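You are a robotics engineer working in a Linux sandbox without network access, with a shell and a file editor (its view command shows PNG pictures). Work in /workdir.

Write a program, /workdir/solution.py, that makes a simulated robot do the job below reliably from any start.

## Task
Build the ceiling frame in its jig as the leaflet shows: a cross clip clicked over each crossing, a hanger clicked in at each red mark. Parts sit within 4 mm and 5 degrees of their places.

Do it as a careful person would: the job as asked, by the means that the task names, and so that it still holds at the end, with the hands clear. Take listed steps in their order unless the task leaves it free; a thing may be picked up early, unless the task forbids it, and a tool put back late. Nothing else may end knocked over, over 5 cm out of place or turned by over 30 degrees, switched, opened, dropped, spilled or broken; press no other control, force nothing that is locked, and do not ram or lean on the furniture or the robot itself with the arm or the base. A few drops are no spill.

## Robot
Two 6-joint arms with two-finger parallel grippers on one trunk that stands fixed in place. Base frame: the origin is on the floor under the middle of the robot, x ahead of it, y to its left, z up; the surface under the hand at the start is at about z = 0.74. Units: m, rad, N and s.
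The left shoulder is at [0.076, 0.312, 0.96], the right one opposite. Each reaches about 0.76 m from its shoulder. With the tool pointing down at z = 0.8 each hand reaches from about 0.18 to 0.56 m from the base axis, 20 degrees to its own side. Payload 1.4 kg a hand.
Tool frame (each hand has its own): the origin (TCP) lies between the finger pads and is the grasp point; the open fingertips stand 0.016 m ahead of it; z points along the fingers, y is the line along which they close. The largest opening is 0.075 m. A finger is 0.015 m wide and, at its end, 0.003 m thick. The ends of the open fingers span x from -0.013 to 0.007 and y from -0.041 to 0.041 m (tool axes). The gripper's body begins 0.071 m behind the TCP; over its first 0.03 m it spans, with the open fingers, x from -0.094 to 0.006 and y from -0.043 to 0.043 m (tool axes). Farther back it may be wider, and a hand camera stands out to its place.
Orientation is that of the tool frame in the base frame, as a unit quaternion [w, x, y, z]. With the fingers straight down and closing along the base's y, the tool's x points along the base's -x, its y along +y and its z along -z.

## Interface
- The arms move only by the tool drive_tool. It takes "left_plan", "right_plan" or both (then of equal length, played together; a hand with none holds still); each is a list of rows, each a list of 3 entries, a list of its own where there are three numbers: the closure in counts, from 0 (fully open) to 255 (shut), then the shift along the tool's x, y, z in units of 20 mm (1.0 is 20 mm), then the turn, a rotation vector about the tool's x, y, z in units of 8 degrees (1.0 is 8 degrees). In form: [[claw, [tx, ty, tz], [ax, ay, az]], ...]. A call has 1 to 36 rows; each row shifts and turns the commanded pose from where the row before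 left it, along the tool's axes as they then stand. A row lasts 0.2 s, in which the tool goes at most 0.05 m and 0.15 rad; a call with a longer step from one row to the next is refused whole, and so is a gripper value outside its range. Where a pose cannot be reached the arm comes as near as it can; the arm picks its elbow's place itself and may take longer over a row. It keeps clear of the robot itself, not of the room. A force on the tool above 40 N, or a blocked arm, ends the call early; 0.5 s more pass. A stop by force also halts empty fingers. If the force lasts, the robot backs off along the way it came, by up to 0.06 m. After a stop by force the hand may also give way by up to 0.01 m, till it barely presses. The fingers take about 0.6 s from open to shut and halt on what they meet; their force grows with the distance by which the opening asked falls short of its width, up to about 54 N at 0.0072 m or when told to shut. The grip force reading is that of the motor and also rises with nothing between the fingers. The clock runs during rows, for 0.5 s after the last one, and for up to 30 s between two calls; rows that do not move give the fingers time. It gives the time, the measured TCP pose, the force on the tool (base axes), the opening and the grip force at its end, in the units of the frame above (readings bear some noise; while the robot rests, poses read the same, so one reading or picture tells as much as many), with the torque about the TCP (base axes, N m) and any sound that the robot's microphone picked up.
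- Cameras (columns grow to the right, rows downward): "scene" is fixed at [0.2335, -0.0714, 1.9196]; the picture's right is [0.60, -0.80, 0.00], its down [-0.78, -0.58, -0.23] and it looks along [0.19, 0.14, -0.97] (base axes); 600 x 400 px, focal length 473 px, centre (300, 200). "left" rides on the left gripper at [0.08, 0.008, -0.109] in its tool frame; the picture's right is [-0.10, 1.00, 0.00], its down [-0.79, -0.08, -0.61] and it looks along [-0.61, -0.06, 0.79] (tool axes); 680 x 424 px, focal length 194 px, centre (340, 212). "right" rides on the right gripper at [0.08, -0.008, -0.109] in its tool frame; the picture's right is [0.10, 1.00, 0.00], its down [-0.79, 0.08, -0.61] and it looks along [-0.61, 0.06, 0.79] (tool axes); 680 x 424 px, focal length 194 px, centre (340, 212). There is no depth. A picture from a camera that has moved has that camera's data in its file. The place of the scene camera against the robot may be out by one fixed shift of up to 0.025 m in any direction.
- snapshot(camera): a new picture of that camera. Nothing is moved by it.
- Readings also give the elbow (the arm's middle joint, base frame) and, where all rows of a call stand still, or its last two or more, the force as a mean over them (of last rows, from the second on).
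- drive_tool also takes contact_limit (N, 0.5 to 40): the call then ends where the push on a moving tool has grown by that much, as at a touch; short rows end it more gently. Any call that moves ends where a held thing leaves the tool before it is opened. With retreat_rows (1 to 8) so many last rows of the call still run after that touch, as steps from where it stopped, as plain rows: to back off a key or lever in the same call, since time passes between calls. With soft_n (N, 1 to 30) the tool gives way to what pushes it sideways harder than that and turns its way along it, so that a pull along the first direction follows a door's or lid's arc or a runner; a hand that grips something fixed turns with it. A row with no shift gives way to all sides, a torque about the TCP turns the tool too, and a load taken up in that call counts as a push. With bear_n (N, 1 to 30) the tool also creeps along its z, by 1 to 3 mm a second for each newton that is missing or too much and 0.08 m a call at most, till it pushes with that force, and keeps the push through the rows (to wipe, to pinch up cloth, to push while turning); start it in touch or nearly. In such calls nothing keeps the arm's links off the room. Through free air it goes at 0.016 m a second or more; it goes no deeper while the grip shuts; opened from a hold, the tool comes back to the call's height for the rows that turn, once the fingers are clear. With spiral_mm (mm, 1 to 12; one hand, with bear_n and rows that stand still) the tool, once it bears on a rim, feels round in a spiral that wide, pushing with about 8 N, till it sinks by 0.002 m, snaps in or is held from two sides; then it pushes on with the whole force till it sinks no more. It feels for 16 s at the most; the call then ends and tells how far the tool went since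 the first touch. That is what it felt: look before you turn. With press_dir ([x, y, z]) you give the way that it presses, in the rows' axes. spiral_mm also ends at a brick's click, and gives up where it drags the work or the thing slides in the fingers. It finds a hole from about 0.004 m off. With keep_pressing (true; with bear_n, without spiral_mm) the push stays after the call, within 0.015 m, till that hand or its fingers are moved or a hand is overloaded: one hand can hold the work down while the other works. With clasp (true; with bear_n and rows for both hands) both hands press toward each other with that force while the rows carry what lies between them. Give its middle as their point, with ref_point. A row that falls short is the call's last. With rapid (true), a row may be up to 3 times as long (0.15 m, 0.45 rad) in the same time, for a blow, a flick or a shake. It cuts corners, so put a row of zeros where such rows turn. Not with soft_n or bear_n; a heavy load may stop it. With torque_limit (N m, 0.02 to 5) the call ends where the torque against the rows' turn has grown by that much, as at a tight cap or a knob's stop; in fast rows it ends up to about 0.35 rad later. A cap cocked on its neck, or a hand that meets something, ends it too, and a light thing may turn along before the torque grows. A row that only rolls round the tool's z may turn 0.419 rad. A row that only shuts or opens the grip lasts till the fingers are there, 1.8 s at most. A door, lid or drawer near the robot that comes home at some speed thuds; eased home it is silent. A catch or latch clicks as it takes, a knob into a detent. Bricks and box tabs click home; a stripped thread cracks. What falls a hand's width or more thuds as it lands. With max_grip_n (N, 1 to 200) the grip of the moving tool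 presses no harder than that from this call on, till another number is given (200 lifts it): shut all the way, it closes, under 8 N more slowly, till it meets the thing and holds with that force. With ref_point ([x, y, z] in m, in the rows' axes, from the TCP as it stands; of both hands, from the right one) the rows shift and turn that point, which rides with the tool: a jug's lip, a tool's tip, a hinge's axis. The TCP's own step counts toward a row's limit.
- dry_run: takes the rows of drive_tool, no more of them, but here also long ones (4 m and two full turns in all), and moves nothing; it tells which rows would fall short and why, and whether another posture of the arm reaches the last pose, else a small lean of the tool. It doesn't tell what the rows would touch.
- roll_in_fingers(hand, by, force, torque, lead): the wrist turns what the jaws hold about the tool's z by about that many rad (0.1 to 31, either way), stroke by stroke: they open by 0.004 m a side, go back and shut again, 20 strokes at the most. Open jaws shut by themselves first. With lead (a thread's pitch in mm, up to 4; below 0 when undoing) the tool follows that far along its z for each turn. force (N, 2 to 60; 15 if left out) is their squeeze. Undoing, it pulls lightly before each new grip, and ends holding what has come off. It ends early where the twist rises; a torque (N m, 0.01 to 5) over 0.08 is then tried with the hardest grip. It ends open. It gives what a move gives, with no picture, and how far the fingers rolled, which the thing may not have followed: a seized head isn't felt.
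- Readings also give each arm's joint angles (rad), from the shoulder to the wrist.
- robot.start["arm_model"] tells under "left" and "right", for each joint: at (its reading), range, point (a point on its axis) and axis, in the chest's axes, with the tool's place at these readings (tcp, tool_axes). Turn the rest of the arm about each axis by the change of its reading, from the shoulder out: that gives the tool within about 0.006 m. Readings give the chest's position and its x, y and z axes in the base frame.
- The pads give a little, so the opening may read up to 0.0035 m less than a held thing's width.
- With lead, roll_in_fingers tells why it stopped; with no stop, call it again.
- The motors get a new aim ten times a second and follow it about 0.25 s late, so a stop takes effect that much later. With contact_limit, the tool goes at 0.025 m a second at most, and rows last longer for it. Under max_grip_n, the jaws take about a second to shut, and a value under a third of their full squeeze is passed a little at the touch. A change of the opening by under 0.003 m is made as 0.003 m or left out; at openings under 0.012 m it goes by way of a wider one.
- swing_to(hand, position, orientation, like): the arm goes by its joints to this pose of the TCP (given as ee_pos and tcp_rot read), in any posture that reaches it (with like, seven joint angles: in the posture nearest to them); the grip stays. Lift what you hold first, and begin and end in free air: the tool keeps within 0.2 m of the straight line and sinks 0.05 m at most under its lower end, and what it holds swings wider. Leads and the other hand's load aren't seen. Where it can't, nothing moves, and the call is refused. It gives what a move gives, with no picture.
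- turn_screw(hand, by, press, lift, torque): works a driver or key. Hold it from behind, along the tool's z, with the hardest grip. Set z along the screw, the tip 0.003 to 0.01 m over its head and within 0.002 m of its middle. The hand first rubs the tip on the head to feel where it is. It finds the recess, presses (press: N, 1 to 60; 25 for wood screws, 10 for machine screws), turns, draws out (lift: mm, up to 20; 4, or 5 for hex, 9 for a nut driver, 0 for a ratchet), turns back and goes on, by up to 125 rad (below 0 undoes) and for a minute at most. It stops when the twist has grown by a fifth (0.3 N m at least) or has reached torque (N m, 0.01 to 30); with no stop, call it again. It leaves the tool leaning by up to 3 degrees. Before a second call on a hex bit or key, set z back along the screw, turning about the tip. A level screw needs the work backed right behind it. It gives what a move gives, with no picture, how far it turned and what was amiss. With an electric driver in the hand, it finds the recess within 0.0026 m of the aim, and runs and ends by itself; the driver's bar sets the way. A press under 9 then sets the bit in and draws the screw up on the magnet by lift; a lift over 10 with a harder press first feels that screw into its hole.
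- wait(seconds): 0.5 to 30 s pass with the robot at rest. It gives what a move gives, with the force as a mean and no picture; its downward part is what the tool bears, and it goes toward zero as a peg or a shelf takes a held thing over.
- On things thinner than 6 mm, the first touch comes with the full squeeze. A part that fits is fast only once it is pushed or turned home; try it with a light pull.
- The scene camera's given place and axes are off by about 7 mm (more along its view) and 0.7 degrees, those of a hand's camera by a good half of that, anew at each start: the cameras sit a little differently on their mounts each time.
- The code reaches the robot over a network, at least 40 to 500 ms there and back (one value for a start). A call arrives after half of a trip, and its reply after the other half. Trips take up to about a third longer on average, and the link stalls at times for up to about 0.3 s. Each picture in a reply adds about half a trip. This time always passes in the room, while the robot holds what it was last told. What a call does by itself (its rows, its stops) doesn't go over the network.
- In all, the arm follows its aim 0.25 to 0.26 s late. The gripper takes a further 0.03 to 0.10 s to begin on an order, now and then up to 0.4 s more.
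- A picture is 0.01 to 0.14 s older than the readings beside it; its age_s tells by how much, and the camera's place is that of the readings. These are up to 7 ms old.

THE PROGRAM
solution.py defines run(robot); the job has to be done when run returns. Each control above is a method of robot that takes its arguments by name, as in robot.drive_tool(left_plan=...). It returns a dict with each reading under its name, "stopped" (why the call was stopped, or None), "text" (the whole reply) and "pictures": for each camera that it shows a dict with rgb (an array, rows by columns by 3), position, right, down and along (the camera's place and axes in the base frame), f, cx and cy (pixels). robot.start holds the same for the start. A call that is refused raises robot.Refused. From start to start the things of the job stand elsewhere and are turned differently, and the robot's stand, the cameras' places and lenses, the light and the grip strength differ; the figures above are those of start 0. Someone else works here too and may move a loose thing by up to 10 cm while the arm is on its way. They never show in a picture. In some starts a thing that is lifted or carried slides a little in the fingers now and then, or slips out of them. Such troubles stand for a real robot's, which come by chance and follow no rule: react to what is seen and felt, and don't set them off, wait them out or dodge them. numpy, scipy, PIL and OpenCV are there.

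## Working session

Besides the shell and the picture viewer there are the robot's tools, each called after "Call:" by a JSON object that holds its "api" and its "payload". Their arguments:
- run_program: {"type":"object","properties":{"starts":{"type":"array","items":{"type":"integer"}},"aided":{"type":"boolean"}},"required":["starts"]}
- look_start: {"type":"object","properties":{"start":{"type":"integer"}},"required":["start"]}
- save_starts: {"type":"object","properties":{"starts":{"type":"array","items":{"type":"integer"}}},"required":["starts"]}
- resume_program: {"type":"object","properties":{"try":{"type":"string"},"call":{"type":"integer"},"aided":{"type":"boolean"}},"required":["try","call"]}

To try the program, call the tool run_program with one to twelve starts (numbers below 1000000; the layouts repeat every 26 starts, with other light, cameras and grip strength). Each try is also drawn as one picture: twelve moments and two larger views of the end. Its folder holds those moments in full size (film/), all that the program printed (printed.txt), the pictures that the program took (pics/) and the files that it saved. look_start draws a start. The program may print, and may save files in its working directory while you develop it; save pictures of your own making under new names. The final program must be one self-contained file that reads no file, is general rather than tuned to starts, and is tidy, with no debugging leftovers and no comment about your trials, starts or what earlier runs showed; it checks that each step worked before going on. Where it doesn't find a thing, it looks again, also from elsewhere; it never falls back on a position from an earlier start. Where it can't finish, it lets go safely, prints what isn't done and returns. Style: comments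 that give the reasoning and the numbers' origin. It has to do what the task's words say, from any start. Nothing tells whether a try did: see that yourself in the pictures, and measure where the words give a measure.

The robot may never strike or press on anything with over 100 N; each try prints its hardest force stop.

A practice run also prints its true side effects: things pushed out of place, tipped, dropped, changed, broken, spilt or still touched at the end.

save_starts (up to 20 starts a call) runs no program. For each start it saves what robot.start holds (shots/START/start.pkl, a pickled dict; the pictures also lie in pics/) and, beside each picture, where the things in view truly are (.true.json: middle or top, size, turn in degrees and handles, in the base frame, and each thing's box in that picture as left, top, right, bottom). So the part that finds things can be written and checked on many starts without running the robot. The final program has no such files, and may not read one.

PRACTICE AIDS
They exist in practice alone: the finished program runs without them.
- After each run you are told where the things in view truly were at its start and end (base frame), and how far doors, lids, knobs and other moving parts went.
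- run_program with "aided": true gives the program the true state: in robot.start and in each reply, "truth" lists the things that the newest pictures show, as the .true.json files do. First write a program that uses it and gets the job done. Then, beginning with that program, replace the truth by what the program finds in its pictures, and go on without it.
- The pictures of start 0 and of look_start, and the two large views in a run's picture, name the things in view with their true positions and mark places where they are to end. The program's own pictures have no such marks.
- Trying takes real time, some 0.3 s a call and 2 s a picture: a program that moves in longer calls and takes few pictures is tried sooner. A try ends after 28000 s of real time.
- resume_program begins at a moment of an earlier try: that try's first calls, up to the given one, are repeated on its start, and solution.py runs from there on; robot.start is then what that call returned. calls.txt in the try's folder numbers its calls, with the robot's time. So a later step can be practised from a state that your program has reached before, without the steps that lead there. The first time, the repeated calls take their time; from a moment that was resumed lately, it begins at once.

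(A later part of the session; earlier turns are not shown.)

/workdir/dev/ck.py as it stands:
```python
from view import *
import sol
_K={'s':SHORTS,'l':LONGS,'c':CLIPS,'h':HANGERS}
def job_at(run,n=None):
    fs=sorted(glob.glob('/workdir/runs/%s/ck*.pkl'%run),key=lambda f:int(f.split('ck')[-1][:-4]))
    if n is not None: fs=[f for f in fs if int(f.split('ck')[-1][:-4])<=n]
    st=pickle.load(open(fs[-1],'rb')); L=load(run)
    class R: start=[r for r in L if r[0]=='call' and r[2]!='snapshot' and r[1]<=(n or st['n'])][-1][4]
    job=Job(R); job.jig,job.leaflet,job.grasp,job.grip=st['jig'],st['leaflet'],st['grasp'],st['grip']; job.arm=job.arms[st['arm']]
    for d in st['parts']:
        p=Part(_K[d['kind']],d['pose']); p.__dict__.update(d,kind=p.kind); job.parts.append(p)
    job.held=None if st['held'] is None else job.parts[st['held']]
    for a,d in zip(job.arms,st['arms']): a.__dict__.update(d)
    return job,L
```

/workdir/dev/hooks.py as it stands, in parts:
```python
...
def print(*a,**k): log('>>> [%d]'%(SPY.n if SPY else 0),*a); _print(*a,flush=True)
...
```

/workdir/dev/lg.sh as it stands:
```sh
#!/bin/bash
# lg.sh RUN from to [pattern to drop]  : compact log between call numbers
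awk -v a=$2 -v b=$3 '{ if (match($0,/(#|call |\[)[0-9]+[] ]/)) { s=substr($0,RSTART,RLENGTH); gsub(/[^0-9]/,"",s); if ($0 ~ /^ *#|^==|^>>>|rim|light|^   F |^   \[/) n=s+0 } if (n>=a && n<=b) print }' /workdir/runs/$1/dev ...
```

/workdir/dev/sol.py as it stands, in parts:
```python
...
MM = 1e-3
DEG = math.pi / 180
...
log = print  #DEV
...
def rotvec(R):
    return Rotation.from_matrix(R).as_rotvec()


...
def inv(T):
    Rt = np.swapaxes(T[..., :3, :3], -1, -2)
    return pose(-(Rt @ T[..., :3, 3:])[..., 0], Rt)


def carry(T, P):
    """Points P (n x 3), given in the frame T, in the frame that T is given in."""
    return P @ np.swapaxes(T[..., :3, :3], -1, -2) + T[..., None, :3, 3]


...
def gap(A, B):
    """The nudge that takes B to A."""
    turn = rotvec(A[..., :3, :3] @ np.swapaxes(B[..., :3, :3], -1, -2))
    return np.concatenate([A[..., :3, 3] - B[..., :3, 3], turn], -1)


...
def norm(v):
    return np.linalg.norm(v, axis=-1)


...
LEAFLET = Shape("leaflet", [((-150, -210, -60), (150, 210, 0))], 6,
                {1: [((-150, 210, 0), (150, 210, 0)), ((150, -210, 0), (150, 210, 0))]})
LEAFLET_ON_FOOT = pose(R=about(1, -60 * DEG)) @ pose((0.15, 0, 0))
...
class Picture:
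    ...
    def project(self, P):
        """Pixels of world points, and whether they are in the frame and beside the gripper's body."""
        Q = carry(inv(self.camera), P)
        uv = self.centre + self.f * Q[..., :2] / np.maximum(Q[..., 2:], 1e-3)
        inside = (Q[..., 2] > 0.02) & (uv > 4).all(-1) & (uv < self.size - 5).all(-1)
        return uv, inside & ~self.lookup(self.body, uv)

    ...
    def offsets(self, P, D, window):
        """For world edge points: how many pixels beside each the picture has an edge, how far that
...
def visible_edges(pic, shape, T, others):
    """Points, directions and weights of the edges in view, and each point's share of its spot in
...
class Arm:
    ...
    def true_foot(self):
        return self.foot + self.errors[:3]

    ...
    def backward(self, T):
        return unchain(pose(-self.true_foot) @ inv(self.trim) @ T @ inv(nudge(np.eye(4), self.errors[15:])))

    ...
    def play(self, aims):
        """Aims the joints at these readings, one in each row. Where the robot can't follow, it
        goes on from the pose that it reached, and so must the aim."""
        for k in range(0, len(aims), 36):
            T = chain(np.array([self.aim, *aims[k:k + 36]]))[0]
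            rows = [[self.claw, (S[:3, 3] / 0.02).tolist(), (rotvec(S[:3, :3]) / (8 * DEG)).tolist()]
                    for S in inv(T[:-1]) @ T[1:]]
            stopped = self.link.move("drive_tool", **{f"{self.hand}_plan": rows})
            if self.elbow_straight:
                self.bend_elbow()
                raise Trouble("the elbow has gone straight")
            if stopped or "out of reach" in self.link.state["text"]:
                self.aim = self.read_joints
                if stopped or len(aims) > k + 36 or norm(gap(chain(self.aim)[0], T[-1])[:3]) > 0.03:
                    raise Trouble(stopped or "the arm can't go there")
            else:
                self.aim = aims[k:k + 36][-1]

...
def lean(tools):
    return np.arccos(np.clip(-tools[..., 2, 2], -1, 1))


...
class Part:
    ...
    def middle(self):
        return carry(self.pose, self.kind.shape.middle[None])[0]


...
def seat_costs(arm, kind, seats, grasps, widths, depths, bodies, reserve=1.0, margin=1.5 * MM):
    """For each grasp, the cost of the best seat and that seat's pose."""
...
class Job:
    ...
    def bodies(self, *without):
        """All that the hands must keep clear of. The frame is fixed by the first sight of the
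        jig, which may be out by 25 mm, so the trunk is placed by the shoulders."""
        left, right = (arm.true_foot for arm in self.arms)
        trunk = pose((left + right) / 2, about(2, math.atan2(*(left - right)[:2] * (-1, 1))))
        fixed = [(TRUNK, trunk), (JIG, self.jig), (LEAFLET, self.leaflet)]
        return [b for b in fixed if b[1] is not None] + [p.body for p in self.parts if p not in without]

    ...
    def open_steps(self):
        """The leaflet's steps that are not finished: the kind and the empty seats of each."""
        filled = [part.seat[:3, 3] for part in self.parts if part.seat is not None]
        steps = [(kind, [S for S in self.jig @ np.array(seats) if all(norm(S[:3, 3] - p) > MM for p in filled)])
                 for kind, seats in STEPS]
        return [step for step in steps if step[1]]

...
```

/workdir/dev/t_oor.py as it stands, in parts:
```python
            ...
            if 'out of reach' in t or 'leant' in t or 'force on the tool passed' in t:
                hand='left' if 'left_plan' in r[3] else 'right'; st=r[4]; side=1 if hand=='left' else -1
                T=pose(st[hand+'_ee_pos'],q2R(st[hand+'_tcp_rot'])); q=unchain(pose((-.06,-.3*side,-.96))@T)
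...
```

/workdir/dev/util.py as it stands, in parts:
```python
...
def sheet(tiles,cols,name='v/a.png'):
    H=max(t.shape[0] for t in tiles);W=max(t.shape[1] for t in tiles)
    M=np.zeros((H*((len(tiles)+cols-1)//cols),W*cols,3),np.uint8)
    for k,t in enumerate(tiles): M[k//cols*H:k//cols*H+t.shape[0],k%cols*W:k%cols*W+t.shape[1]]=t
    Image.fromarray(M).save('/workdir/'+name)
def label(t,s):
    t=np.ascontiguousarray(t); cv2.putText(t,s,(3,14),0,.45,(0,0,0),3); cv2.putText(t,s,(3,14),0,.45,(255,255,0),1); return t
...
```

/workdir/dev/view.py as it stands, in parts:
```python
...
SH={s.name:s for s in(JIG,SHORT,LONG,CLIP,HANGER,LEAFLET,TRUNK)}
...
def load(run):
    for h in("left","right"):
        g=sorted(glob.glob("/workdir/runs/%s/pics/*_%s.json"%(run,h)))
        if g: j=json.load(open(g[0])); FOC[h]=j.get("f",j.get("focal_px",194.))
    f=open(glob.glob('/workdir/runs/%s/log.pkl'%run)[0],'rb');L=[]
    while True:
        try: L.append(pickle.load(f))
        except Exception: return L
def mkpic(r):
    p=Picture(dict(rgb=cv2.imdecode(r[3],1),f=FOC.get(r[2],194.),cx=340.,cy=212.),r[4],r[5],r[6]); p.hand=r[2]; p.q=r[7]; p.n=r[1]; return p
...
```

```bash
cd /workdir && python - <<'E'
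import cv2,numpy as np,glob
fs=sorted(glob.glob('runs/022_start80/pics/*.png'))[-3:]
cv2.imwrite('v/a.png',np.hstack([cv2.imread(f)[::-1,::-1] for f in fs]))
E
cd dev; ls ../runs/022_start72/ | grep ck | tr '\n' ' '; sed -n 1,25p t_stuck.py; ./lg.sh 022_start72 500 660 | grep -v "part \|held " | head -60
```

```text
ck101.pkl ck107.pkl ck114.pkl ck197.pkl ck206.pkl ck210.pkl ck217.pkl ck226.pkl ck236.pkl ck245.pkl ck254.pkl ck261.pkl ck273.pkl ck278.pkl ck285.pkl ck294.pkl ck298.pkl ck305.pkl ck315.pkl ck320.pkl ck330.pkl ck341.pkl ck345.pkl ck358.pkl ck368.pkl ck376.pkl ck386.pkl ck390.pkl ck400.pkl ck409.pkl ck417.pkl ck426.pkl ck433.pkl ck443.pkl ck454.pkl ck462.pkl ck471.pkl ck473.pkl ck483.pkl ck50.pkl ck505.pkl ck515.pkl ck523.pkl ck533.pkl ck545.pkl ck554.pkl ck566.pkl ck575.pkl ck589.pkl ck59.pkl ck598.pkl ck606.pkl ck625.pkl ck634.pkl ck638.pkl ck648.pkl ck659.pkl ck667.pkl ck676.pkl ck680.pkl ck690.pkl ck700.pkl ck708.pkl ck71.pkl ck718.pkl ck726.pkl ck736.pkl ck740.pkl ck750.pkl ck761.pkl ck769.pkl ck779.pkl ck787.pkl ck796.pkl ck798.pkl ck808.pkl ck817.pkl ck825.pkl ck83.pkl ck835.pkl ck843.pkl ck852.pkl ck856.pkl ck865.pkl ck91.pkl from ck import *
import time
for a in sys.argv[1:]:
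    run,n=a.split(':'); job,L=job_at(run,int(n)); kind,seats=job.open_steps()[0]
    for p in job.parts: p.tried=np.zeros((2,len(p.kind.grasps)))
    for p in [p for p in job.parts if p.kind is kind and p.seat is None]:
        t0=time.time(); plan=Plan(job.arms,job.jig,kind,seats,job.bodies()); pk=plan.picks(p.pose,job.bodies(p)); c=plan.choose([p],job.bodies); rel=c is None; c=c or plan.choose([p],job.bodies,.45,0)
        print(a,p.middle.round(3),p.pose[2,:3].round(1),'r %.3f'%min(norm((p.middle-x.true_foot)[:2]) for x in job.arms),"relaxed"*rel,"picks",np.isfinite(pk).sum(1),c and (c[1],'lean %.0f'%(lean(p.pose@kind.grasps[c[2]])/DEG),(carry(kind.grasps[c[2]],PAD[None])[0]/MM).round(),round(kind.widths[c[2]]/MM)),'%.1fs'%(time.time()-t0))
== call 505 t 1195 : found again, seated 10/15
picking clip right [0.606, -0.163, 0.755] lean 37 [0. 0. 27.] 36
 #515 fit clip sc 0.88 seen 0.59 odd 0.6 [0.2 -0.5 -0.2] [-0.3 0.9 -0.5]
 #515 fit clip sc 0.88 seen 0.62 odd 0.3 [0.3 -0.6 -0.2] [-0.4 0.8 -0.6]
picked 0.035 [2.2 -0.1 -1. -0.5 0.7 0.5]
== call 515 t 1226 : stepped, seated 10/15
to stopover [-81. 251. 0.] up 1.0 lean 38
 #517 fit clip sc 0.87 seen 0.64 odd 0.4 [-0.4 0.3 0.2] [0.9 0.1 0.8]
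 #517 fit clip sc 0.87 seen 0.63 odd 0.2 [-0.3 0.3 0.2] [0.9 0.1 0.8]
== call 523 t 1243 : stepped, seated 10/15
picking clip left [0.356, 0.206, 0.755] lean 22 [0. 0. 21.] 52
 #533 fit clip sc 0.86 seen 0.68 odd 0.9 [0.6 -0.3 1.1] [-0.1 -1.1 -0.2]
 #533 fit clip sc 0.86 seen 0.68 odd 0.5 [0.6 -0.3 1.1] [-0.1 -1.1 -0.3]
picked 0.0512 [-0.1 -2.1 -2.4 -1.3 -0.7 0.2]
== call 533 t 1267 : stepped, seated 10/15
to seat [60. 0. 20.] up 1.0 lean 21
 #535 fit clip sc 0.79 seen 0.70 odd 0.6 [0.1 -0.1 -0.] [0.2 -0.3 0.6]
 #535 fit clip sc 0.83 seen 0.68 odd 1.9 [0.4 -7. 1.5] [-9.6 -0.3 2.5]
 #535 fit clip sc 0.83 seen 0.68 odd 0.4 [0. -0.1 -0.] [-0.1 -0. 0.4]
 aim [-3.7 -7.5 4.2 -9.4 -0.3 2.6] worst 10.0 7.3 seat [0. 0.7]
>>> [535] Trouble: a clip has slid in the fingers
to stopover [-45. 350. 0.] up 1.0 lean 12
 #539 fit clip sc 0.92 seen 0.70 odd 3.5 [-1.1 -6.8 -0.4] [-9.7 1.6 -2.4]
 #539 fit clip sc 0.92 seen 0.69 odd 1.9 [-1.1 -6.8 -0.4] [-9.8 1.5 -2.7]
== call 545 t 1295 : stepped, seated 10/15
picking clip left [0.394, 0.301, 0.755] lean 23 [0. 0. 21.] 52
 #554 fit clip sc 0.92 seen 0.70 odd 0.9 [0.1 0.9 -0.3] [0.5 0.3 0.7]
 #554 fit clip sc 0.92 seen 0.68 odd 0.6 [0.1 1. -0.4] [0.5 0.4 0.8]
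picked 0.0512 [-0.1 -1. -1. -0.9 -0.4 -0.7]
== call 554 t 1310 : stepped, seated 10/15
to seat [60. 0. 20.] up 1.0 lean 22
 #556 fit clip sc 0.82 seen 0.68 odd 2.4 [0.4 -5.5 1.7] [-8.9 -0.5 1.5]
 #556 fit clip sc 0.83 seen 0.68 odd 1.6 [0.4 -5.9 1.5] [-9.1 -0.6 2.]
 aim [-2.9 -5.5 5.8 -8.8 -0.3 1.4] worst 7.2 8.8 seat [0. 0.7]
>>> [556] Trouble: a clip has slid in the fingers
to stopover [-68. 375. 0.] up 1.0 lean 13
 #560 fit clip sc 0.77 seen 0.70 odd 2.6 [-2. 4.4 -1.6] [8. 3.3 -0.7]
 #560 fit clip sc 0.77 seen 0.70 odd 1.2 [-2.1 4.6 -1.5] [8.2 3.5 -0.8]
== call 566 t 1339 : stepped, seated 10/15
picking clip left [0.371, 0.329, 0.755] lean 22 [0. 0. 21.] 52
 #575 fit clip sc 0.88 seen 0.70 odd 0.9 [-0.2 0.3 -0.] [0.6 0.6 0.7]
 #575 fit clip sc 0.87 seen 0.70 odd 0.6 [-0.2 0.4 -0.] [0.6 0.8 0.8]
picked 0.0512 [0.2 0.7 0.2 1. 0.4 -0.7]
== call 575 t 1359 : stepped, seated 10/15
to seat [60. 0. 20.] up 1.0 lean 21
 #577 fit clip sc 0.80 seen 0.70 odd 1.0 [0.1 0.2 0.1] [0.2 -0.5 1.1]
 #577 fit clip sc 0.82 seen 0.67 odd 1.7 [0.4 -6. 1.7] [-9.2 -0.8 1.9]
 aim [-2.4 0.4 5.4 0.4 -0.8 1.] worst 2.8 5.9 seat [-0.4 0.7]
 #579 fit clip sc 0.75 seen 0.69 odd 0.3 [0. -0.3 -0.1] [0.1 -0. 0.1]
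 #579 fit clip sc 0.82 seen 0.67 odd 1.7 [0.1 -8.2 2.6] [-13.1 0.1 1.4]
 #579 fit clip sc 0.81 seen 0.66 odd 0.3 [0.1 0. 0.1] [-0.1 -0.1 0.3]
 aim [-0.5 -9.1 2.9 -13.4 -0.1 1.6] worst 10.3 7.3 seat [0.2 0.7]
>>> [579] Trouble: a clip has slid in the fingers
to stopover [91. 456. 0.] up 1.0 lean 9
 #583 fit clip sc 0.82 seen 0.68 odd 3.7 [-6.4 4.2 -1.4] [7.2 10.5 -1.4]
 #583 fit clip sc 0.83 seen 0.68 odd 1.8 [-6.5 4.1 -1.4] [7.2 10.7 -1.7]
== call 589 t 1392 : stepped, seated 10/15
picking clip left [0.535, 0.404, 0.755] lean 23 [0. 0. 21.] 52
 #598 fit clip sc 0.84 seen 0.69 odd 1.1 [1.3 -0.8 1.4] [0. -1. -0.1]
 #598 fit clip sc 0.84 seen 0.69 odd 0.5 [1.3 -0.8 1.4] [0.1 -1.1 -0.1]
```

View /workdir/v/a.png

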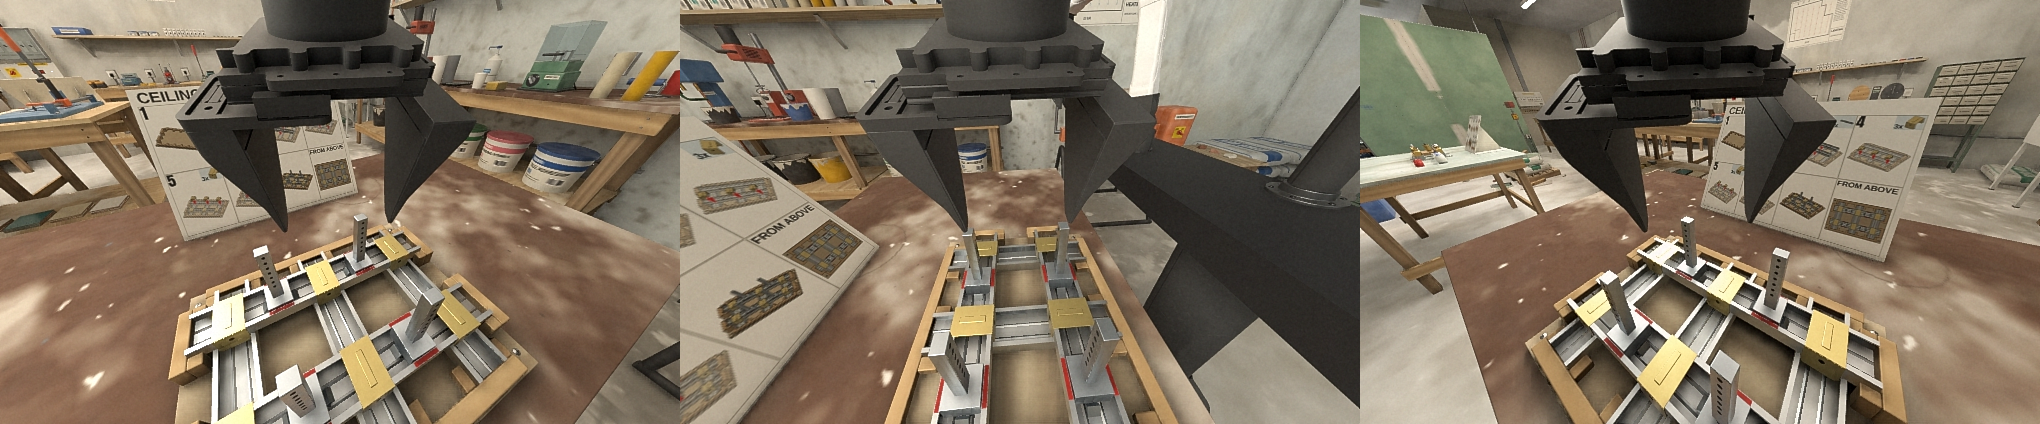

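```bash
cd /workdir/dev && cat ck.py; sed -n 30,40p view.py; cat > t_held.py <<'E'
from view import *
run=sys.argv[1]; L=load(run); tiles=[]
for n in map(int,sys.argv[2:]):
    pic=mkpic([r for r in L if r[0]=='pic' and r[1]==n][0]); F=[r for r in L if r[0]=='fit' and r[1]==n and r[11]=='fit']
    pic.tool=F[0][3]; sh=SH[F[0][2]]; c=pic.project(carry(F[0][7],sh.middle[None]))[0][0].astype(int); S=5
    for r in [None]+F[:2]:
        o=cv2.resize(pic.rgb,None,fx=S,fy=S,interpolation=cv2.INTER_CUBIC)
        if r:
            T=r[7]; P,D,*_=visible_edges(pic,sh,T,[(SH[a],b) for a,b in r[6]])
            uv=pic.project(carry(T,P))[0]; q=pic.offsets(carry(T,P),D@T[:3,:3].T,1.0)[2]
            for u,g in zip((uv+.5)*S-.5,q): cv2.circle(o,(int(u[0]*16),int(u[1]*16)),26,(0,255,0) if g>.4 else (255,0,0),-1,cv2.LINE_AA,4)
        tiles.append(label(o[(c[1]-40)*S:(c[1]+40)*S,(c[0]-55)*S:(c[0]+55)*S][::-1,::-1],'%d %s'%(n,'%.2f'%r[8] if r else '')))
sheet(tiles,3)
E
python t_held.py 022_start72 535 579 539
```

```text
from view import *
import sol
_K={'s':SHORTS,'l':LONGS,'c':CLIPS,'h':HANGERS}
def job_at(run,n=None):
    fs=sorted(glob.glob('/workdir/runs/%s/ck*.pkl'%run),key=lambda f:int(f.split('ck')[-1][:-4]))
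    if n is not None: fs=[f for f in fs if int(f.split('ck')[-1][:-4])<=n]
    st=pickle.load(open(fs[-1],'rb')); L=load(run)
    class R: start=[r for r in L if r[0]=='call' and r[2]!='snapshot' and r[1]<=(n or st['n'])][-1][4]
    job=Job(R); job.jig,job.leaflet,job.grasp,job.grip=st['jig'],st['leaflet'],st['grasp'],st['grip']; job.arm=job.arms[st['arm']]
    for d in st['parts']:
        p=Part(_K[d['kind']],d['pose']); p.__dict__.update(d,kind=p.kind); job.parts.append(p)
    job.held=None if st['held'] is None else job.parts[st['held']]
    for a,d in zip(job.arms,st['arms']): a.__dict__.update(d)
    return job,L
    for a in A:
        n,*c=a.split(':'); raw=n.endswith('r'); n=int(n.rstrip('r'))
        crop=None if not c else (220,150,460,330) if c[0]=='z' else [int(v) for v in c[0].split(',')]
        tiles.append(render(L,n,W/(crop[2]-crop[0] if crop else 680),crop,raw))
    sheet(tiles,cols)
```

View /workdir/v/a.png

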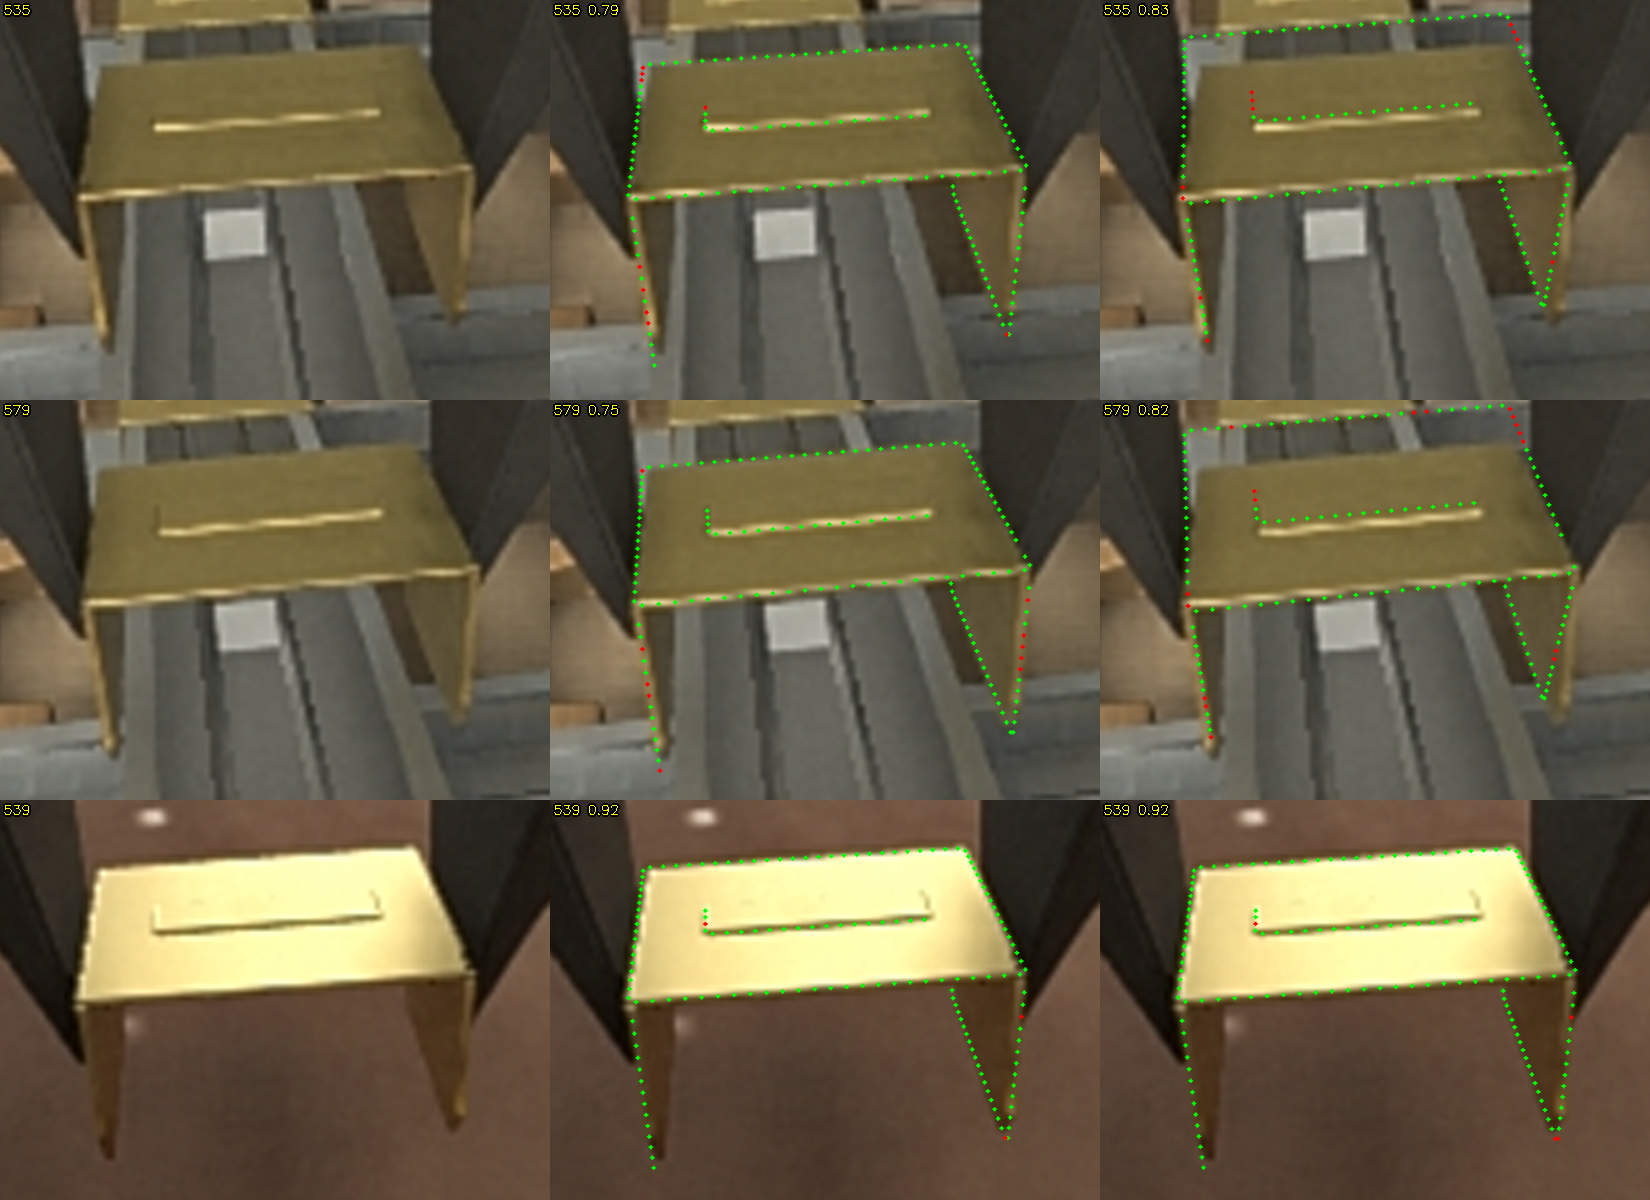

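```bash
cd /workdir/dev && cat > t_slid.py <<'E'
from view import *
import os
runs=sorted(os.path.basename(os.path.dirname(f)) for f in glob.glob('/workdir/runs/0[12][0-9]_*/log.pkl') if int(os.path.basename(os.path.dirname(f))[:3])>=17)
rows=[]
for run in runs:
    f=open('/workdir/runs/%s/log.pkl'%run,'rb'); G={}; ops=[]; op=None
    while True:
        try: r=pickle.load(f)
        except Exception: break
        if r[0]=='fit' and r[11]=='fit': G.setdefault(r[1],[]).append(r)
        if r[0]=='call' and r[2]=='drive_tool':
            p=(r[3].get('left_plan') or r[3].get('right_plan'))
            if p[0][0]<250: ops.append(r[1])
    ids=sorted(G); ops=np.array(ops)
    for k,n in enumerate(ids):
        F=G[n]; sh=SH[F[0][2]]; rel=lambda r:inv(r[3])@r[7]
        dist=lambda A,B:norm(carry(A-B,sh.points)).max()/MM
        if len(F)<2: continue
        d=dist(rel(F[0]),rel(F[1]))
        same=lambda m: not ((ops>min(m,n))&(ops<max(m,n))).any()
        nxt=[G[m] for m in ids[k+1:k+4] if same(m)]
        first=not(k and same(ids[k-1]))
        if d>3 and F[1][8]>F[0][8]-0.0:
            fin=lambda F:F[2] if len(F)>2 else F[0]
            rows.append((sh.name,run,n,first,F[0][8],F[0][10],F[1][8],d,len(F)>2,[(round(dist(rel(fin(N)),rel(F[0]))),round(dist(rel(fin(N)),rel(F[1]))),round(fin(N)[8],2)) for N in nxt]))
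for r in sorted(rows,key=lambda r:(r[0],r[6]-r[4])):
    if r[0] in sys.argv[1:]: print(r[0][:5],r[1][1:].replace('start',''),r[2],'first'*r[3],'stay %.2f odd %.1f slid %.2f d %.0f'%r[4:8],'TAKEN'*r[8],*r[9])
E
export OMP_NUM_THREADS=1; python t_slid.py clip hanger | sed 's/np.float64//g'
```

```text
clip 17_0 388 first stay 0.78 odd 3.7 slid 0.78 d 14 TAKEN (8, 6, (0.84))
clip 18_45 359  stay 0.76 odd 3.1 slid 0.77 d 4  (7, 11, (0.74)) (1, 5, (0.77)) (4, 4, (0.87))
clip 17_8 564  stay 0.77 odd 0.9 slid 0.78 d 4  (1, 5, (0.88))
clip 22_72 638  stay 0.79 odd 0.5 slid 0.80 d 9  (1, 9, (0.82))
clip 22_72 613  stay 0.77 odd 0.4 slid 0.79 d 7  (10, 2, (0.81)) (2, 8, (0.91))
clip 17_13 274  stay 0.72 odd 2.5 slid 0.74 d 5 TAKEN (9, 5, (0.81)) (4, 2, (0.77)) (9, 6, (0.83))
clip 18_28 205  stay 0.81 odd 0.5 slid 0.83 d 6  (1, 7, (0.82))
clip 18_46 381  stay 0.79 odd 0.5 slid 0.81 d 5  (1, 5, (0.83)) (1, 4, (0.79)) (1, 5, (0.86))
clip 17_14 352  stay 0.86 odd 3.2 slid 0.88 d 4 TAKEN
clip 22_78 385 first stay 0.80 odd 2.7 slid 0.82 d 13  (6, 7, (0.9))
clip 17_0 390  stay 0.82 odd 1.0 slid 0.84 d 3 TAKEN
clip 19_62 614  stay 0.78 odd 0.3 slid 0.80 d 8 TAKEN (1, 7, (0.92))
clip 22_72 577  stay 0.80 odd 1.0 slid 0.82 d 8  (11, 3, (0.81)) (1, 7, (0.82))
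clip 19_53 195  stay 0.70 odd 0.6 slid 0.73 d 8 TAKEN (3, 10, (0.88)) (3, 10, (0.9))
clip 22_39 244  stay 0.66 odd 1.2 slid 0.69 d 6 TAKEN (3, 7, (0.88)) (3, 7, (0.9))
clip 18_45 361  stay 0.71 odd 0.8 slid 0.74 d 8 TAKEN (2, 6, (0.77)) (3, 11, (0.87)) (5, 12, (0.89))
clip 19_37 359  stay 0.82 odd 0.8 slid 0.86 d 3 
clip 22_72 615  stay 0.78 odd 1.1 slid 0.81 d 10 TAKEN (1, 10, (0.91))
clip 22_72 535  stay 0.79 odd 0.6 slid 0.83 d 9 TAKEN (0, 8, (0.92))
clip 18_31 633 first stay 0.72 odd 2.9 slid 0.76 d 4 TAKEN (4, 7, (0.62))
clip 22_80 436 first stay 0.78 odd 0.7 slid 0.82 d 4 TAKEN (4, 3, (0.75))
clip 19_34 372 first stay 0.81 odd 2.8 slid 0.85 d 6 TAKEN (2, 5, (0.81))
clip 22_60 350  stay 0.81 odd 0.8 slid 0.86 d 11 
clip 22_60 388 first stay 0.80 odd 2.6 slid 0.85 d 10 TAKEN (9, 3, (0.86))
clip 17_13 279  stay 0.70 odd 1.6 slid 0.76 d 4 TAKEN (2, 6, (0.83)) (2, 6, (0.88))
clip 19_62 531  stay 0.75 odd 0.3 slid 0.81 d 8 TAKEN (1, 8, (0.81)) (1, 8, (0.81)) (0, 8, (0.79))
clip 18_36 453  stay 0.74 odd 1.3 slid 0.80 d 4 TAKEN
clip 22_98 504  stay 0.82 odd 0.7 slid 0.89 d 19 TAKEN
clip 22_72 579  stay 0.75 odd 0.3 slid 0.82 d 10 TAKEN (1, 10, (0.82))
clip 19_62 514  stay 0.74 odd 0.2 slid 0.81 d 11 TAKEN (0, 11, (0.79)) (0, 11, (0.81)) (0, 11, (0.8))
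clip 17_8 481  stay 0.76 odd 2.1 slid 0.83 d 7 TAKEN
clip 18_51 222  stay 0.66 odd 1.2 slid 0.74 d 7 TAKEN (3, 8, (0.84)) (3, 8, (0.9))
clip 22_60 309 first stay 0.70 odd 2.2 slid 0.79 d 4 TAKEN (4, 0, (0.65))
clip 22_39 240  stay 0.61 odd 1.6 slid 0.70 d 9 TAKEN (3, 11, (0.8)) (4, 6, (0.7)) (4, 12, (0.88))
clip 18_51 217  stay 0.69 odd 1.6 slid 0.79 d 5 TAKEN (3, 8, (0.83)) (7, 6, (0.74)) (4, 8, (0.84))
clip 19_62 337  stay 0.77 odd 0.3 slid 0.87 d 20 TAKEN
clip 18_27 201  stay 0.64 odd 1.1 slid 0.75 d 5 TAKEN (3, 7, (0.8)) (4, 9, (0.88))
clip 17_14 347  stay 0.68 odd 1.7 slid 0.82 d 19 TAKEN (28, 14, (0.87))
clip 19_73 445 first stay 0.59 odd 2.3 slid 0.73 d 17 TAKEN (20, 7, (0.87))
clip 22_39 242  stay 0.66 odd 2.4 slid 0.81 d 8 TAKEN (3, 6, (0.7)) (9, 2, (0.88)) (9, 1, (0.9))
clip 22_72 409 first stay 0.67 odd 3.7 slid 0.86 d 13 TAKEN (11, 4, (0.84))
hange 22_98 867  stay 0.84 odd 0.4 slid 0.84 d 6 TAKEN (4, 3, (0.87)) (3, 3, (0.89))
hange 22_83 607  stay 0.88 odd 1.1 slid 0.88 d 3  (1, 4, (0.9))
hange 19_53 429  stay 0.87 odd 0.6 slid 0.87 d 4  (2, 2, (0.86)) (5, 8, (0.84)) (5, 8, (0.83))
hange 22_41 452  stay 0.89 odd 0.9 slid 0.89 d 8 
hange 19_57 657 first stay 0.79 odd 1.9 slid 0.80 d 3  (3, 1, (0.82)) (3, 0, (0.81)) (3, 3, (0.81))
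hange 18_45 636  stay 0.76 odd 1.2 slid 0.77 d 3 TAKEN (1, 3, (0.83))
hange 22_41 378  stay 0.74 odd 0.1 slid 0.75 d 3 TAKEN (2, 5, (0.8))
hange 17_8 612  stay 0.84 odd 0.4 slid 0.85 d 10  (7, 8, (0.85)) (5, 13, (0.89))
hange 22_72 684  stay 0.93 odd 1.0 slid 0.94 d 3 
hange 17_8 616  stay 0.84 odd 0.3 slid 0.85 d 6 TAKEN (5, 2, (0.89))
hange 18_46 472  stay 0.82 odd 2.1 slid 0.83 d 7  (6, 1, (0.88)) (8, 2, (0.88)) (8, 2, (0.85))
hange 22_60 543  stay 0.91 odd 0.6 slid 0.92 d 3 
hange 19_53 456  stay 0.86 odd 0.9 slid 0.87 d 3 
hange 18_47 571  stay 0.84 odd 0.8 slid 0.86 d 4 TAKEN
hange 19_54 504  stay 0.80 odd 0.4 slid 0.82 d 10 TAKEN (2, 8, (0.85)) (1, 9, (0.83))
hange 18_32 530  stay 0.92 odd 0.5 slid 0.93 d 4 
hange 22_41 448  stay 0.88 odd 2.4 slid 0.89 d 12 TAKEN (4, 15, (0.89))
hange 22_40 470  stay 0.88 odd 1.8 slid 0.89 d 3 
hange 17_12 479 first stay 0.91 odd 1.4 slid 0.92 d 25  (1, 26, (0.89))
hange 17_8 698  stay 0.76 odd 0.6 slid 0.77 d 5 TAKEN (3, 4, (0.79))
hange 22_39 595  stay 0.80 odd 0.4 slid 0.82 d 11 TAKEN (10, 1, (0.78)) (11, 0, (0.82))
hange 17_17 508  stay 0.89 odd 0.2 slid 0.91 d 5 
hange 19_26 565  stay 0.82 odd 0.4 slid 0.83 d 6 TAKEN
hange 18_32 633  stay 0.86 odd 0.6 slid 0.87 d 3  (2, 5, (0.91))
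hange 17_8 637  stay 0.77 odd 1.1 slid 0.79 d 4 TAKEN
hange 19_57 582  stay 0.78 odd 3.1 slid 0.80 d 3 TAKEN
hange 18_46 623  stay 0.79 odd 0.8 slid 0.81 d 7 TAKEN (4, 7, (0.83)) (1, 8, (0.82)) (2, 6, (0.8))
hange 19_26 607  stay 0.81 odd 0.4 slid 0.83 d 3 TAKEN
hange 19_54 542 first stay 0.82 odd 1.1 slid 0.85 d 4 TAKEN
hange 19_53 536  stay 0.78 odd 1.1 slid 0.81 d 4 TAKEN
hange 22_72 702  stay 0.90 odd 1.3 slid 0.93 d 17 
hange 18_45 714  stay 0.80 odd 2.7 slid 0.84 d 4 TAKEN (3, 7, (0.8)) (2, 3, (0.81)) (2, 3, (0.81))
hange 22_72 802  stay 0.87 odd 1.2 slid 0.91 d 5 TAKEN
hange 18_45 716  stay 0.76 odd 1.6 slid 0.80 d 5 TAKEN (1, 4, (0.81)) (1, 5, (0.81))
hange 22_98 865  stay 0.83 odd 0.5 slid 0.86 d 3 TAKEN (4, 6, (0.84)) (3, 4, (0.87)) (3, 4, (0.89))
hange 17_8 606  stay 0.83 odd 0.4 slid 0.87 d 6 TAKEN (1, 6, (0.84)) (0, 6, (0.84)) (7, 4, (0.85))
hange 18_46 626  stay 0.80 odd 1.3 slid 0.84 d 8 TAKEN (8, 4, (0.82)) (7, 2, (0.8)) (8, 3, (0.88))
hange 18_45 639  stay 0.79 odd 0.2 slid 0.84 d 4 TAKEN
hange 19_53 472  stay 0.80 odd 0.9 slid 0.85 d 9 TAKEN
hange 22_79 542  stay 0.86 odd 0.6 slid 0.91 d 9 TAKEN
hange 19_54 526  stay 0.74 odd 0.4 slid 0.79 d 9 TAKEN
hange 22_72 700 first stay 0.86 odd 1.4 slid 0.92 d 10 TAKEN (14, 5, (0.9))
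hange 19_54 440  stay 0.74 odd 4.5 slid 0.79 d 5 TAKEN
hange 17_9 557 first stay 0.81 odd 6.9 slid 0.87 d 5 TAKEN (5, 1, (0.92))
hange 19_53 550 first stay 0.68 odd 1.8 slid 0.74 d 3 TAKEN (3, 3, (0.73))
hange 19_26 664  stay 0.76 odd 0.5 slid 0.83 d 18 TAKEN
hange 18_32 479 first stay 0.77 odd 5.8 slid 0.85 d 9 TAKEN (8, 2, (0.91)) (8, 2, (0.91))
hange 22_41 446 first stay 0.76 odd 3.8 slid 0.84 d 10 TAKEN (11, 8, (0.9)) (13, 10, (0.89))
hange 22_78 471  stay 0.55 odd 2.6 slid 0.62 d 23 TAKEN (70, 52, (0.69)) (71, 53, (0.76))
hange 19_62 834 first stay 0.72 odd 2.0 slid 0.80 d 12 TAKEN (11, 2, (0.8))
hange 22_84 466  stay 0.71 odd 0.4 slid 0.81 d 20 TAKEN
hange 22_78 467  stay 0.47 odd 3.1 slid 0.58 d 25 TAKEN (40, 31, (0.64)) (88, 81, (0.69)) (89, 82, (0.76))
hange 17_8 716 first stay 0.69 odd 2.4 slid 0.82 d 28 TAKEN (28, 1, (0.81))
hange 17_0 523  stay 0.53 odd 4.9 slid 0.70 d 95 TAKEN (109, 26, (0.92))
hange 17_0 527  stay 0.70 odd 2.0 slid 0.91 d 29 TAKEN
hange 22_80 581 first stay 0.60 odd 5.5 slid 0.83 d 27 TAKEN (28, 1, (0.82)) (28, 1, (0.82))
hange 17_0 670  stay 0.56 odd 2.5 slid 0.83 d 42 TAKEN (40, 2, (0.9))
hange 22_78 503 first stay 0.60 odd 3.3 slid 0.86 d 24 TAKEN (25, 2, (0.83))
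hange 22_78 475  stay 0.20 odd 2.5 slid 0.69 d 52 TAKEN (60, 10, (0.76))
```

```bash
cd /workdir/dev && cat > t_fin.py <<'E'
from ck import *
for a in sys.argv[1:]:
    run,n=a.split(':'); job,L=job_at(run,int(n)); kind,seats=job.open_steps()[0]
    print(a,'jig',job.jig[:3,3].round(3),'yaw %.1f'%(rotvec(job.jig[:3,:3])[2]/DEG),'leaflet',gap(job.leaflet@inv(LEAFLET_ON_FOOT),job.jig).round(3))
    B=job.bodies(job.held)
    for arm in job.arms:
        print(' ',arm.hand,'foot in jig',carry(inv(job.jig),arm.true_foot[None])[0].round(3),'err',(arm.errors[3:9]/DEG).round(1),'trim',gap(arm.trim,np.eye(4)).round(3))
        for name,b in(('all',B),('noleaf',[x for x in B if x[0] is not LEAFLET]),('none',[])):
          for lim in ((1.,1.5*MM),(.6,.3*MM)):
            c,S=seat_costs(arm,kind,seats,kind.grasps,kind.widths,kind.depths,b,*lim); c=c+np.where(kind.firm,0,np.inf)+kind.costs; k=c.argmin()
            print('    ',name,lim,np.isfinite(c).sum(),'best %.2f'%c[k],'lean %.0f'%(lean(S[k]@kind.grasps[k])/DEG),arm.backward(S[k]@kind.grasps[k]).round(2))
E
python t_fin.py 022_start72:523 022_start98:525 022_start39:400
```

```text
022_start72:523 jig [ 0.42 -0.05  0.74] yaw -2.7 leaflet [ 0.3   0.01  0.   -0.    0.    0.  ]
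  left foot in jig [-0.36  0.32  0.22] err [-3.3 -1.4  0.5  3.  -2.  -0.6] trim [0. 0. 0. 0. 0. 0.]
     all (1.0, 0.0015) 12 best 0.69 lean 22 [-0.66  1.07  0.95  0.89  0.32  0.92]
     all (0.6, 0.0003) 20 best 0.69 lean 22 [-0.66  1.07  0.95  0.89  0.32  0.92]
     noleaf (1.0, 0.0015) 12 best 0.69 lean 22 [-0.66  1.07  0.95  0.89  0.32  0.92]
     noleaf (0.6, 0.0003) 20 best 0.69 lean 22 [-0.66  1.07  0.95  0.89  0.32  0.92]
     none (1.0, 0.0015) 12 best 0.69 lean 22 [-0.66  1.07  0.95  0.89  0.32  0.92]
     none (0.6, 0.0003) 20 best 0.69 lean 22 [-0.66  1.07  0.95  0.89  0.32  0.92]
  right foot in jig [-0.39 -0.27  0.22] err [-2.3 -1.3  0.2 -4.1  1.2 -2.4] trim [ 0.01 -0.   -0.   -0.   -0.01 -0.  ]
     all (1.0, 0.0015) 14 best 0.77 lean 30 [ 0.41  1.02  1.08  0.8  -0.47 -1.05]
     all (0.6, 0.0003) 36 best 0.66 lean 15 [ 0.34  1.01  1.16  0.87 -0.25  1.97]
     noleaf (1.0, 0.0015) 14 best 0.77 lean 30 [ 0.41  1.02  1.08  0.8  -0.47 -1.05]
     noleaf (0.6, 0.0003) 36 best 0.66 lean 15 [ 0.34  1.01  1.16  0.87 -0.25  1.97]
     none (1.0, 0.0015) 18 best 0.77 lean 30 [ 0.41  1.02  1.08  0.8  -0.47 -1.05]
     none (0.6, 0.0003) 46 best 0.66 lean 15 [ 0.34  1.01  1.16  0.87 -0.25  1.97]
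022_start98:525 jig [ 0.43 -0.05  0.74] yaw -2.8 leaflet [0.3  0.01 0.   0.   0.   0.  ]
  left foot in jig [-0.36  0.32  0.21] err [-3.4 -1.5  0.5  3.1 -2.  -0.5] trim [-0.  0.  0.  0.  0.  0.]
     all (1.0, 0.0015) 14 best 0.62 lean 22 [-0.67  1.05  0.97  0.87  0.32  0.92]
     all (0.6, 0.0003) 22 best 0.62 lean 22 [-0.67  1.05  0.97  0.87  0.32  0.92]
     noleaf (1.0, 0.0015) 14 best 0.62 lean 22 [-0.67  1.05  0.97  0.87  0.32  0.92]
     noleaf (0.6, 0.0003) 22 best 0.62 lean 22 [-0.67  1.05  0.97  0.87  0.32  0.92]
     none (1.0, 0.0015) 14 best 0.62 lean 22 [-0.67  1.05  0.97  0.87  0.32  0.92]
     none (0.6, 0.0003) 22 best 0.62 lean 22 [-0.67  1.05  0.97  0.87  0.32  0.92]
  right foot in jig [-0.39 -0.27  0.22] err [-2.5 -1.   0.2 -4.1  1.2 -2.7] trim [0. 0. 0. 0. 0. 0.]
     all (1.0, 0.0015) 14 best 0.77 lean 30 [ 0.41  1.02  1.08  0.79 -0.46 -1.05]
     all (0.6, 0.0003) 36 best 0.66 lean 15 [ 0.34  1.02  1.15  0.88 -0.24  1.97]
     noleaf (1.0, 0.0015) 14 best 0.77 lean 30 [ 0.41  1.02  1.08  0.79 -0.46 -1.05]
     noleaf (0.6, 0.0003) 36 best 0.66 lean 15 [ 0.34  1.02  1.15  0.88 -0.24  1.97]
     none (1.0, 0.0015) 18 best 0.77 lean 30 [ 0.41  1.02  1.08  0.79 -0.46 -1.05]
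     none (0.6, 0.0003) 46 best 0.66 lean 15 [ 0.34  1.02  1.15  0.88 -0.24  1.97]
022_start39:400 jig [ 0.39 -0.03  0.74] yaw -5.7 leaflet [ 0.27 -0.06  0.   -0.    0.    0.03]
  left foot in jig [-0.31  0.32  0.22] err [-5.9 -1.7  1.2  1.4 -1.2 -2. ] trim [0. 0. 0. 0. 0. 0.]
     all (1.0, 0.0015) 168 best 0.08 lean 0 [-0.79  0.94  1.06  1.14 -0.    0.88]
     all (0.6, 0.0003) 176 best 0.08 lean 0 [-0.79  0.94  1.06  1.14 -0.    0.88]
     noleaf (1.0, 0.0015) 168 best 0.08 lean 0 [-0.79  0.94  1.06  1.14 -0.    0.88]
     noleaf (0.6, 0.0003) 176 best 0.08 lean 0 [-0.79  0.94  1.06  1.14 -0.    0.88]
     none (1.0, 0.0015) 168 best 0.08 lean 0 [-0.79  0.94  1.06  1.14 -0.    0.88]
     none (0.6, 0.0003) 176 best 0.08 lean 0 [-0.79  0.94  1.06  1.14 -0.    0.88]
  right foot in jig [-0.32 -0.27  0.22] err [-5.5 -1.5  0.5  0.1  1.4 -5.5] trim [ 0. -0. -0. -0. -0. -0.]
     all (1.0, 0.0015) 88 best 0.50 lean 15 [0.62 0.98 0.98 0.98 0.17 0.7 ]
     all (0.6, 0.0003) 94 best 0.50 lean 15 [0.62 0.98 0.98 0.98 0.17 0.7 ]
     noleaf (1.0, 0.0015) 88 best 0.50 lean 15 [0.62 0.98 0.98 0.98 0.17 0.7 ]
     noleaf (0.6, 0.0003) 94 best 0.50 lean 15 [0.62 0.98 0.98 0.98 0.17 0.7 ]
     none (1.0, 0.0015) 88 best 0.50 lean 15 [0.62 0.98 0.98 0.98 0.17 0.7 ]
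     none (0.6, 0.0003) 94 best 0.50 lean 15 [0.62 0.98 0.98 0.98 0.17 0.7 ]
```

```bash
cd /workdir && python - <<'E'
import glob,json,numpy as np
fs=sorted(glob.glob('runs/021_start72/pics/*.json'))
out=[]
for f in fs:
    j=json.load(open(f)); n=f.split('/')[-1]
    if 'scene' in n: continue
    p=np.array(j['position']); a=np.array(j['along']); 
    out.append('%s%s(%d,%d,%d)'%(n[:3].lstrip('0'),n[4].upper(),*(p*100).round()))
print(' '.join(out[:215]))
E
cat runs/021_start72/pics/417_right.json | head -c 600
```

```text
L(20,43,108) R(23,-25,114) 3R(23,-25,114) 6R(23,-17,104) 9R(33,-17,101) 11R(26,-3,99) 14R(39,-17,100) 17R(43,-27,102) 19R(46,-10,103) 22R(42,-24,103) 24R(42,-40,104) 27R(28,-44,104) 29R(26,-16,105) 32R(22,-28,107) 36L(16,44,108) 38L(23,17,104) 42L(35,17,101) 44L(28,3,99) 47L(42,20,100) 50L(45,31,101) 52L(48,13,103) 55L(43,27,103) 57L(41,44,103) 60L(27,47,103) 62L(28,17,105) 65L(24,30,106) 69L(33,36,90) 72L(32,36,87) 76L(32,36,89) 79L(31,-2,90) 81L(31,-2,90) 85L(31,-2,88) 89L(31,-2,90) 93L(29,43,89) 98L(34,49,100) 100L(43,40,99) 103L(41,55,101) 107L(26,21,89) 109L(26,21,86) 113L(25,21,89) 116L(27,10,89) 118L(27,10,89) 122L(28,11,87) 126L(27,11,89) 130L(29,46,91) 132L(28,46,89) 136L(28,46,91) 139L(40,39,90) 145L(40,40,90) 149L(35,30,86) 151L(35,31,84) 155L(34,31,86) 158L(24,-15,87) 160L(25,-15,87) 163L(25,-15,85) 168L(24,-15,87) 172R(37,-35,91) 175R(37,-35,89) 179R(37,-35,90) 181R(39,-12,92) 185R(39,-11,90) 189R(39,-11,92) 192R(32,-28,87) 195R(33,-28,84) 199R(32,-28,86) 201R(50,-18,88) 203R(50,-17,88) 207R(51,-17,86) 211R(51,-18,88) 216L(50,32,90) 219L(50,32,87) 224L(50,32,88) 226L(38,8,91) 231L(38,8,87) 241L(53,25,87) 244L(53,24,84) 250L(54,24,84) 252L(38,-3,89) 256L(38,-2,86) 260L(38,-3,85) 271R(50,-24,85) 273R(50,-24,83) 278R(51,-24,84) 280R(50,-21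,83) 286R(49,-18,84) 290R(42,-38,88) 293R(43,-38,86) 298R(43,-37,87) 300R(39,-3,90) 303R(39,-3,90) 307R(39,-3,86) 318L(52,15,84) 320L(53,14,82) 324L(53,14,82) 326L(25,44,82) 333L(23,46,83) 336L(30,27,92) 340L(30,21,101) 342L(37,26,100) 344L(33,16,101) 348L(27,23,89) 350L(27,23,86) 354L(28,24,87) 356L(50,9,90) 359L(50,9,89) 364L(50,9,86) 374R(47,-10,84) 376R(48,-10,82) 382R(49,-10,82) 384R(29,-35,82) 390R(27,-35,83) 393R(47,-28,93) 395R(47,-28,91) 399R(47,-28,91) 402R(51,-24,94) 404R(51,-24,94) 408R(51,-23,90) 417R(53,-1,91) 426R(46,-23,95) 428R(50,-37,92) 430R(45,-14,93) 433R(51,-15,91) 441R(43,-34,97) 443R(49,-17,94) 445R(47,-48,92) 448R(56,-23,94) 456R(43,-34,98) 458R(43,-49,97) 460R(50,-22,92) 463R(47,-45,95) 471R(42,-32,99) 473R(46,-44,97) 475R(48,-21,98) 478R(52,-41,95) 486R(40,-32,100) 488R(49,-27,101) 490R(49,-37,101) 493R(43,-34,95) 501R(39,-29,100) 503R(41,-43,99) 505R(48,-27,101) 508R(40,-37,96) 517R(39,-23,100) 519R(40,-36,100) 521R(47,-24,101) 524R(38,-28,95) 531R(37,-34,101) 533R(33,-26,102) 536R(31,-32,102) 539R(34,-22,96) 546R(39,-38,100) 548R(49,-32,101) 550R(47,-43,101) 554R(38,-41,95) 561R(41,-38,99) 563R(47,-25,97) 565R(52,-43,101) 568R(41,-40,95) 576R(40,-24,101) 578R(38,-35,101) 580R(34,-28,101) 583R(41,-37,95) 590R(35,-35,101) 592R(35,-26,101) 594R(30,-30,101) 598R(33,-22,95) 605R(38,-25,102) 607R(40,-36,101) 609R(33,-31,101) 612R(21,-13,104) 614R(32,-15,101) 616R(24,0,100) 618R(40,-16,100) 620R(40,-34,101) 622R(45,-5,104) 624R(39,-29,103) 626R(40,-34,103) 628R(31,-45,104) 630R(28,-19,104) 632R(22,-27,106) 635R(43,-8,94) 637R(47,-15,93) 639R(50,-41,93) 643L(23,17,104) 645L(39,17,100) 647L(27,-2,98) 649L(42,14,100) 651L(44,29,100) 653L(50,13,104) 655L(44,22,104) 657L(39,48,103) 659L(26,48,102) 661L(28,17,104) 663L(23,31,105) 665L(46,10,95) 667L(51,21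,93) 669L(51,35,94) 674R(22,-28,85) 676R(23,-29,83) 680R(24,-29,84) 682R(34,9,84) 688R(33,7,84) 692L(30,27,92) 694L(30,27,90) 698L(30,27,90) 700L(50,18,93) 702L(50,17,94) 706L(50,17,90) 717R(19,-55,80) 719R(22,-54,78) 723R(23,-53,79) 725R(35,-53,97) 731R(34,-55,98) 734R(26,-43,97) 736R(26,-43,95)
{"position": [0.5322, -0.0126, 0.9095], "right": [0.7623, 0.4717, 0.443], "down": [0.0624, -0.735, 0.6751], "along": [0.6441, -0.487, -0.5899], "f": 194.0, "cx": 340.0, "cy": 212.0, "age_s": 0.038}
```

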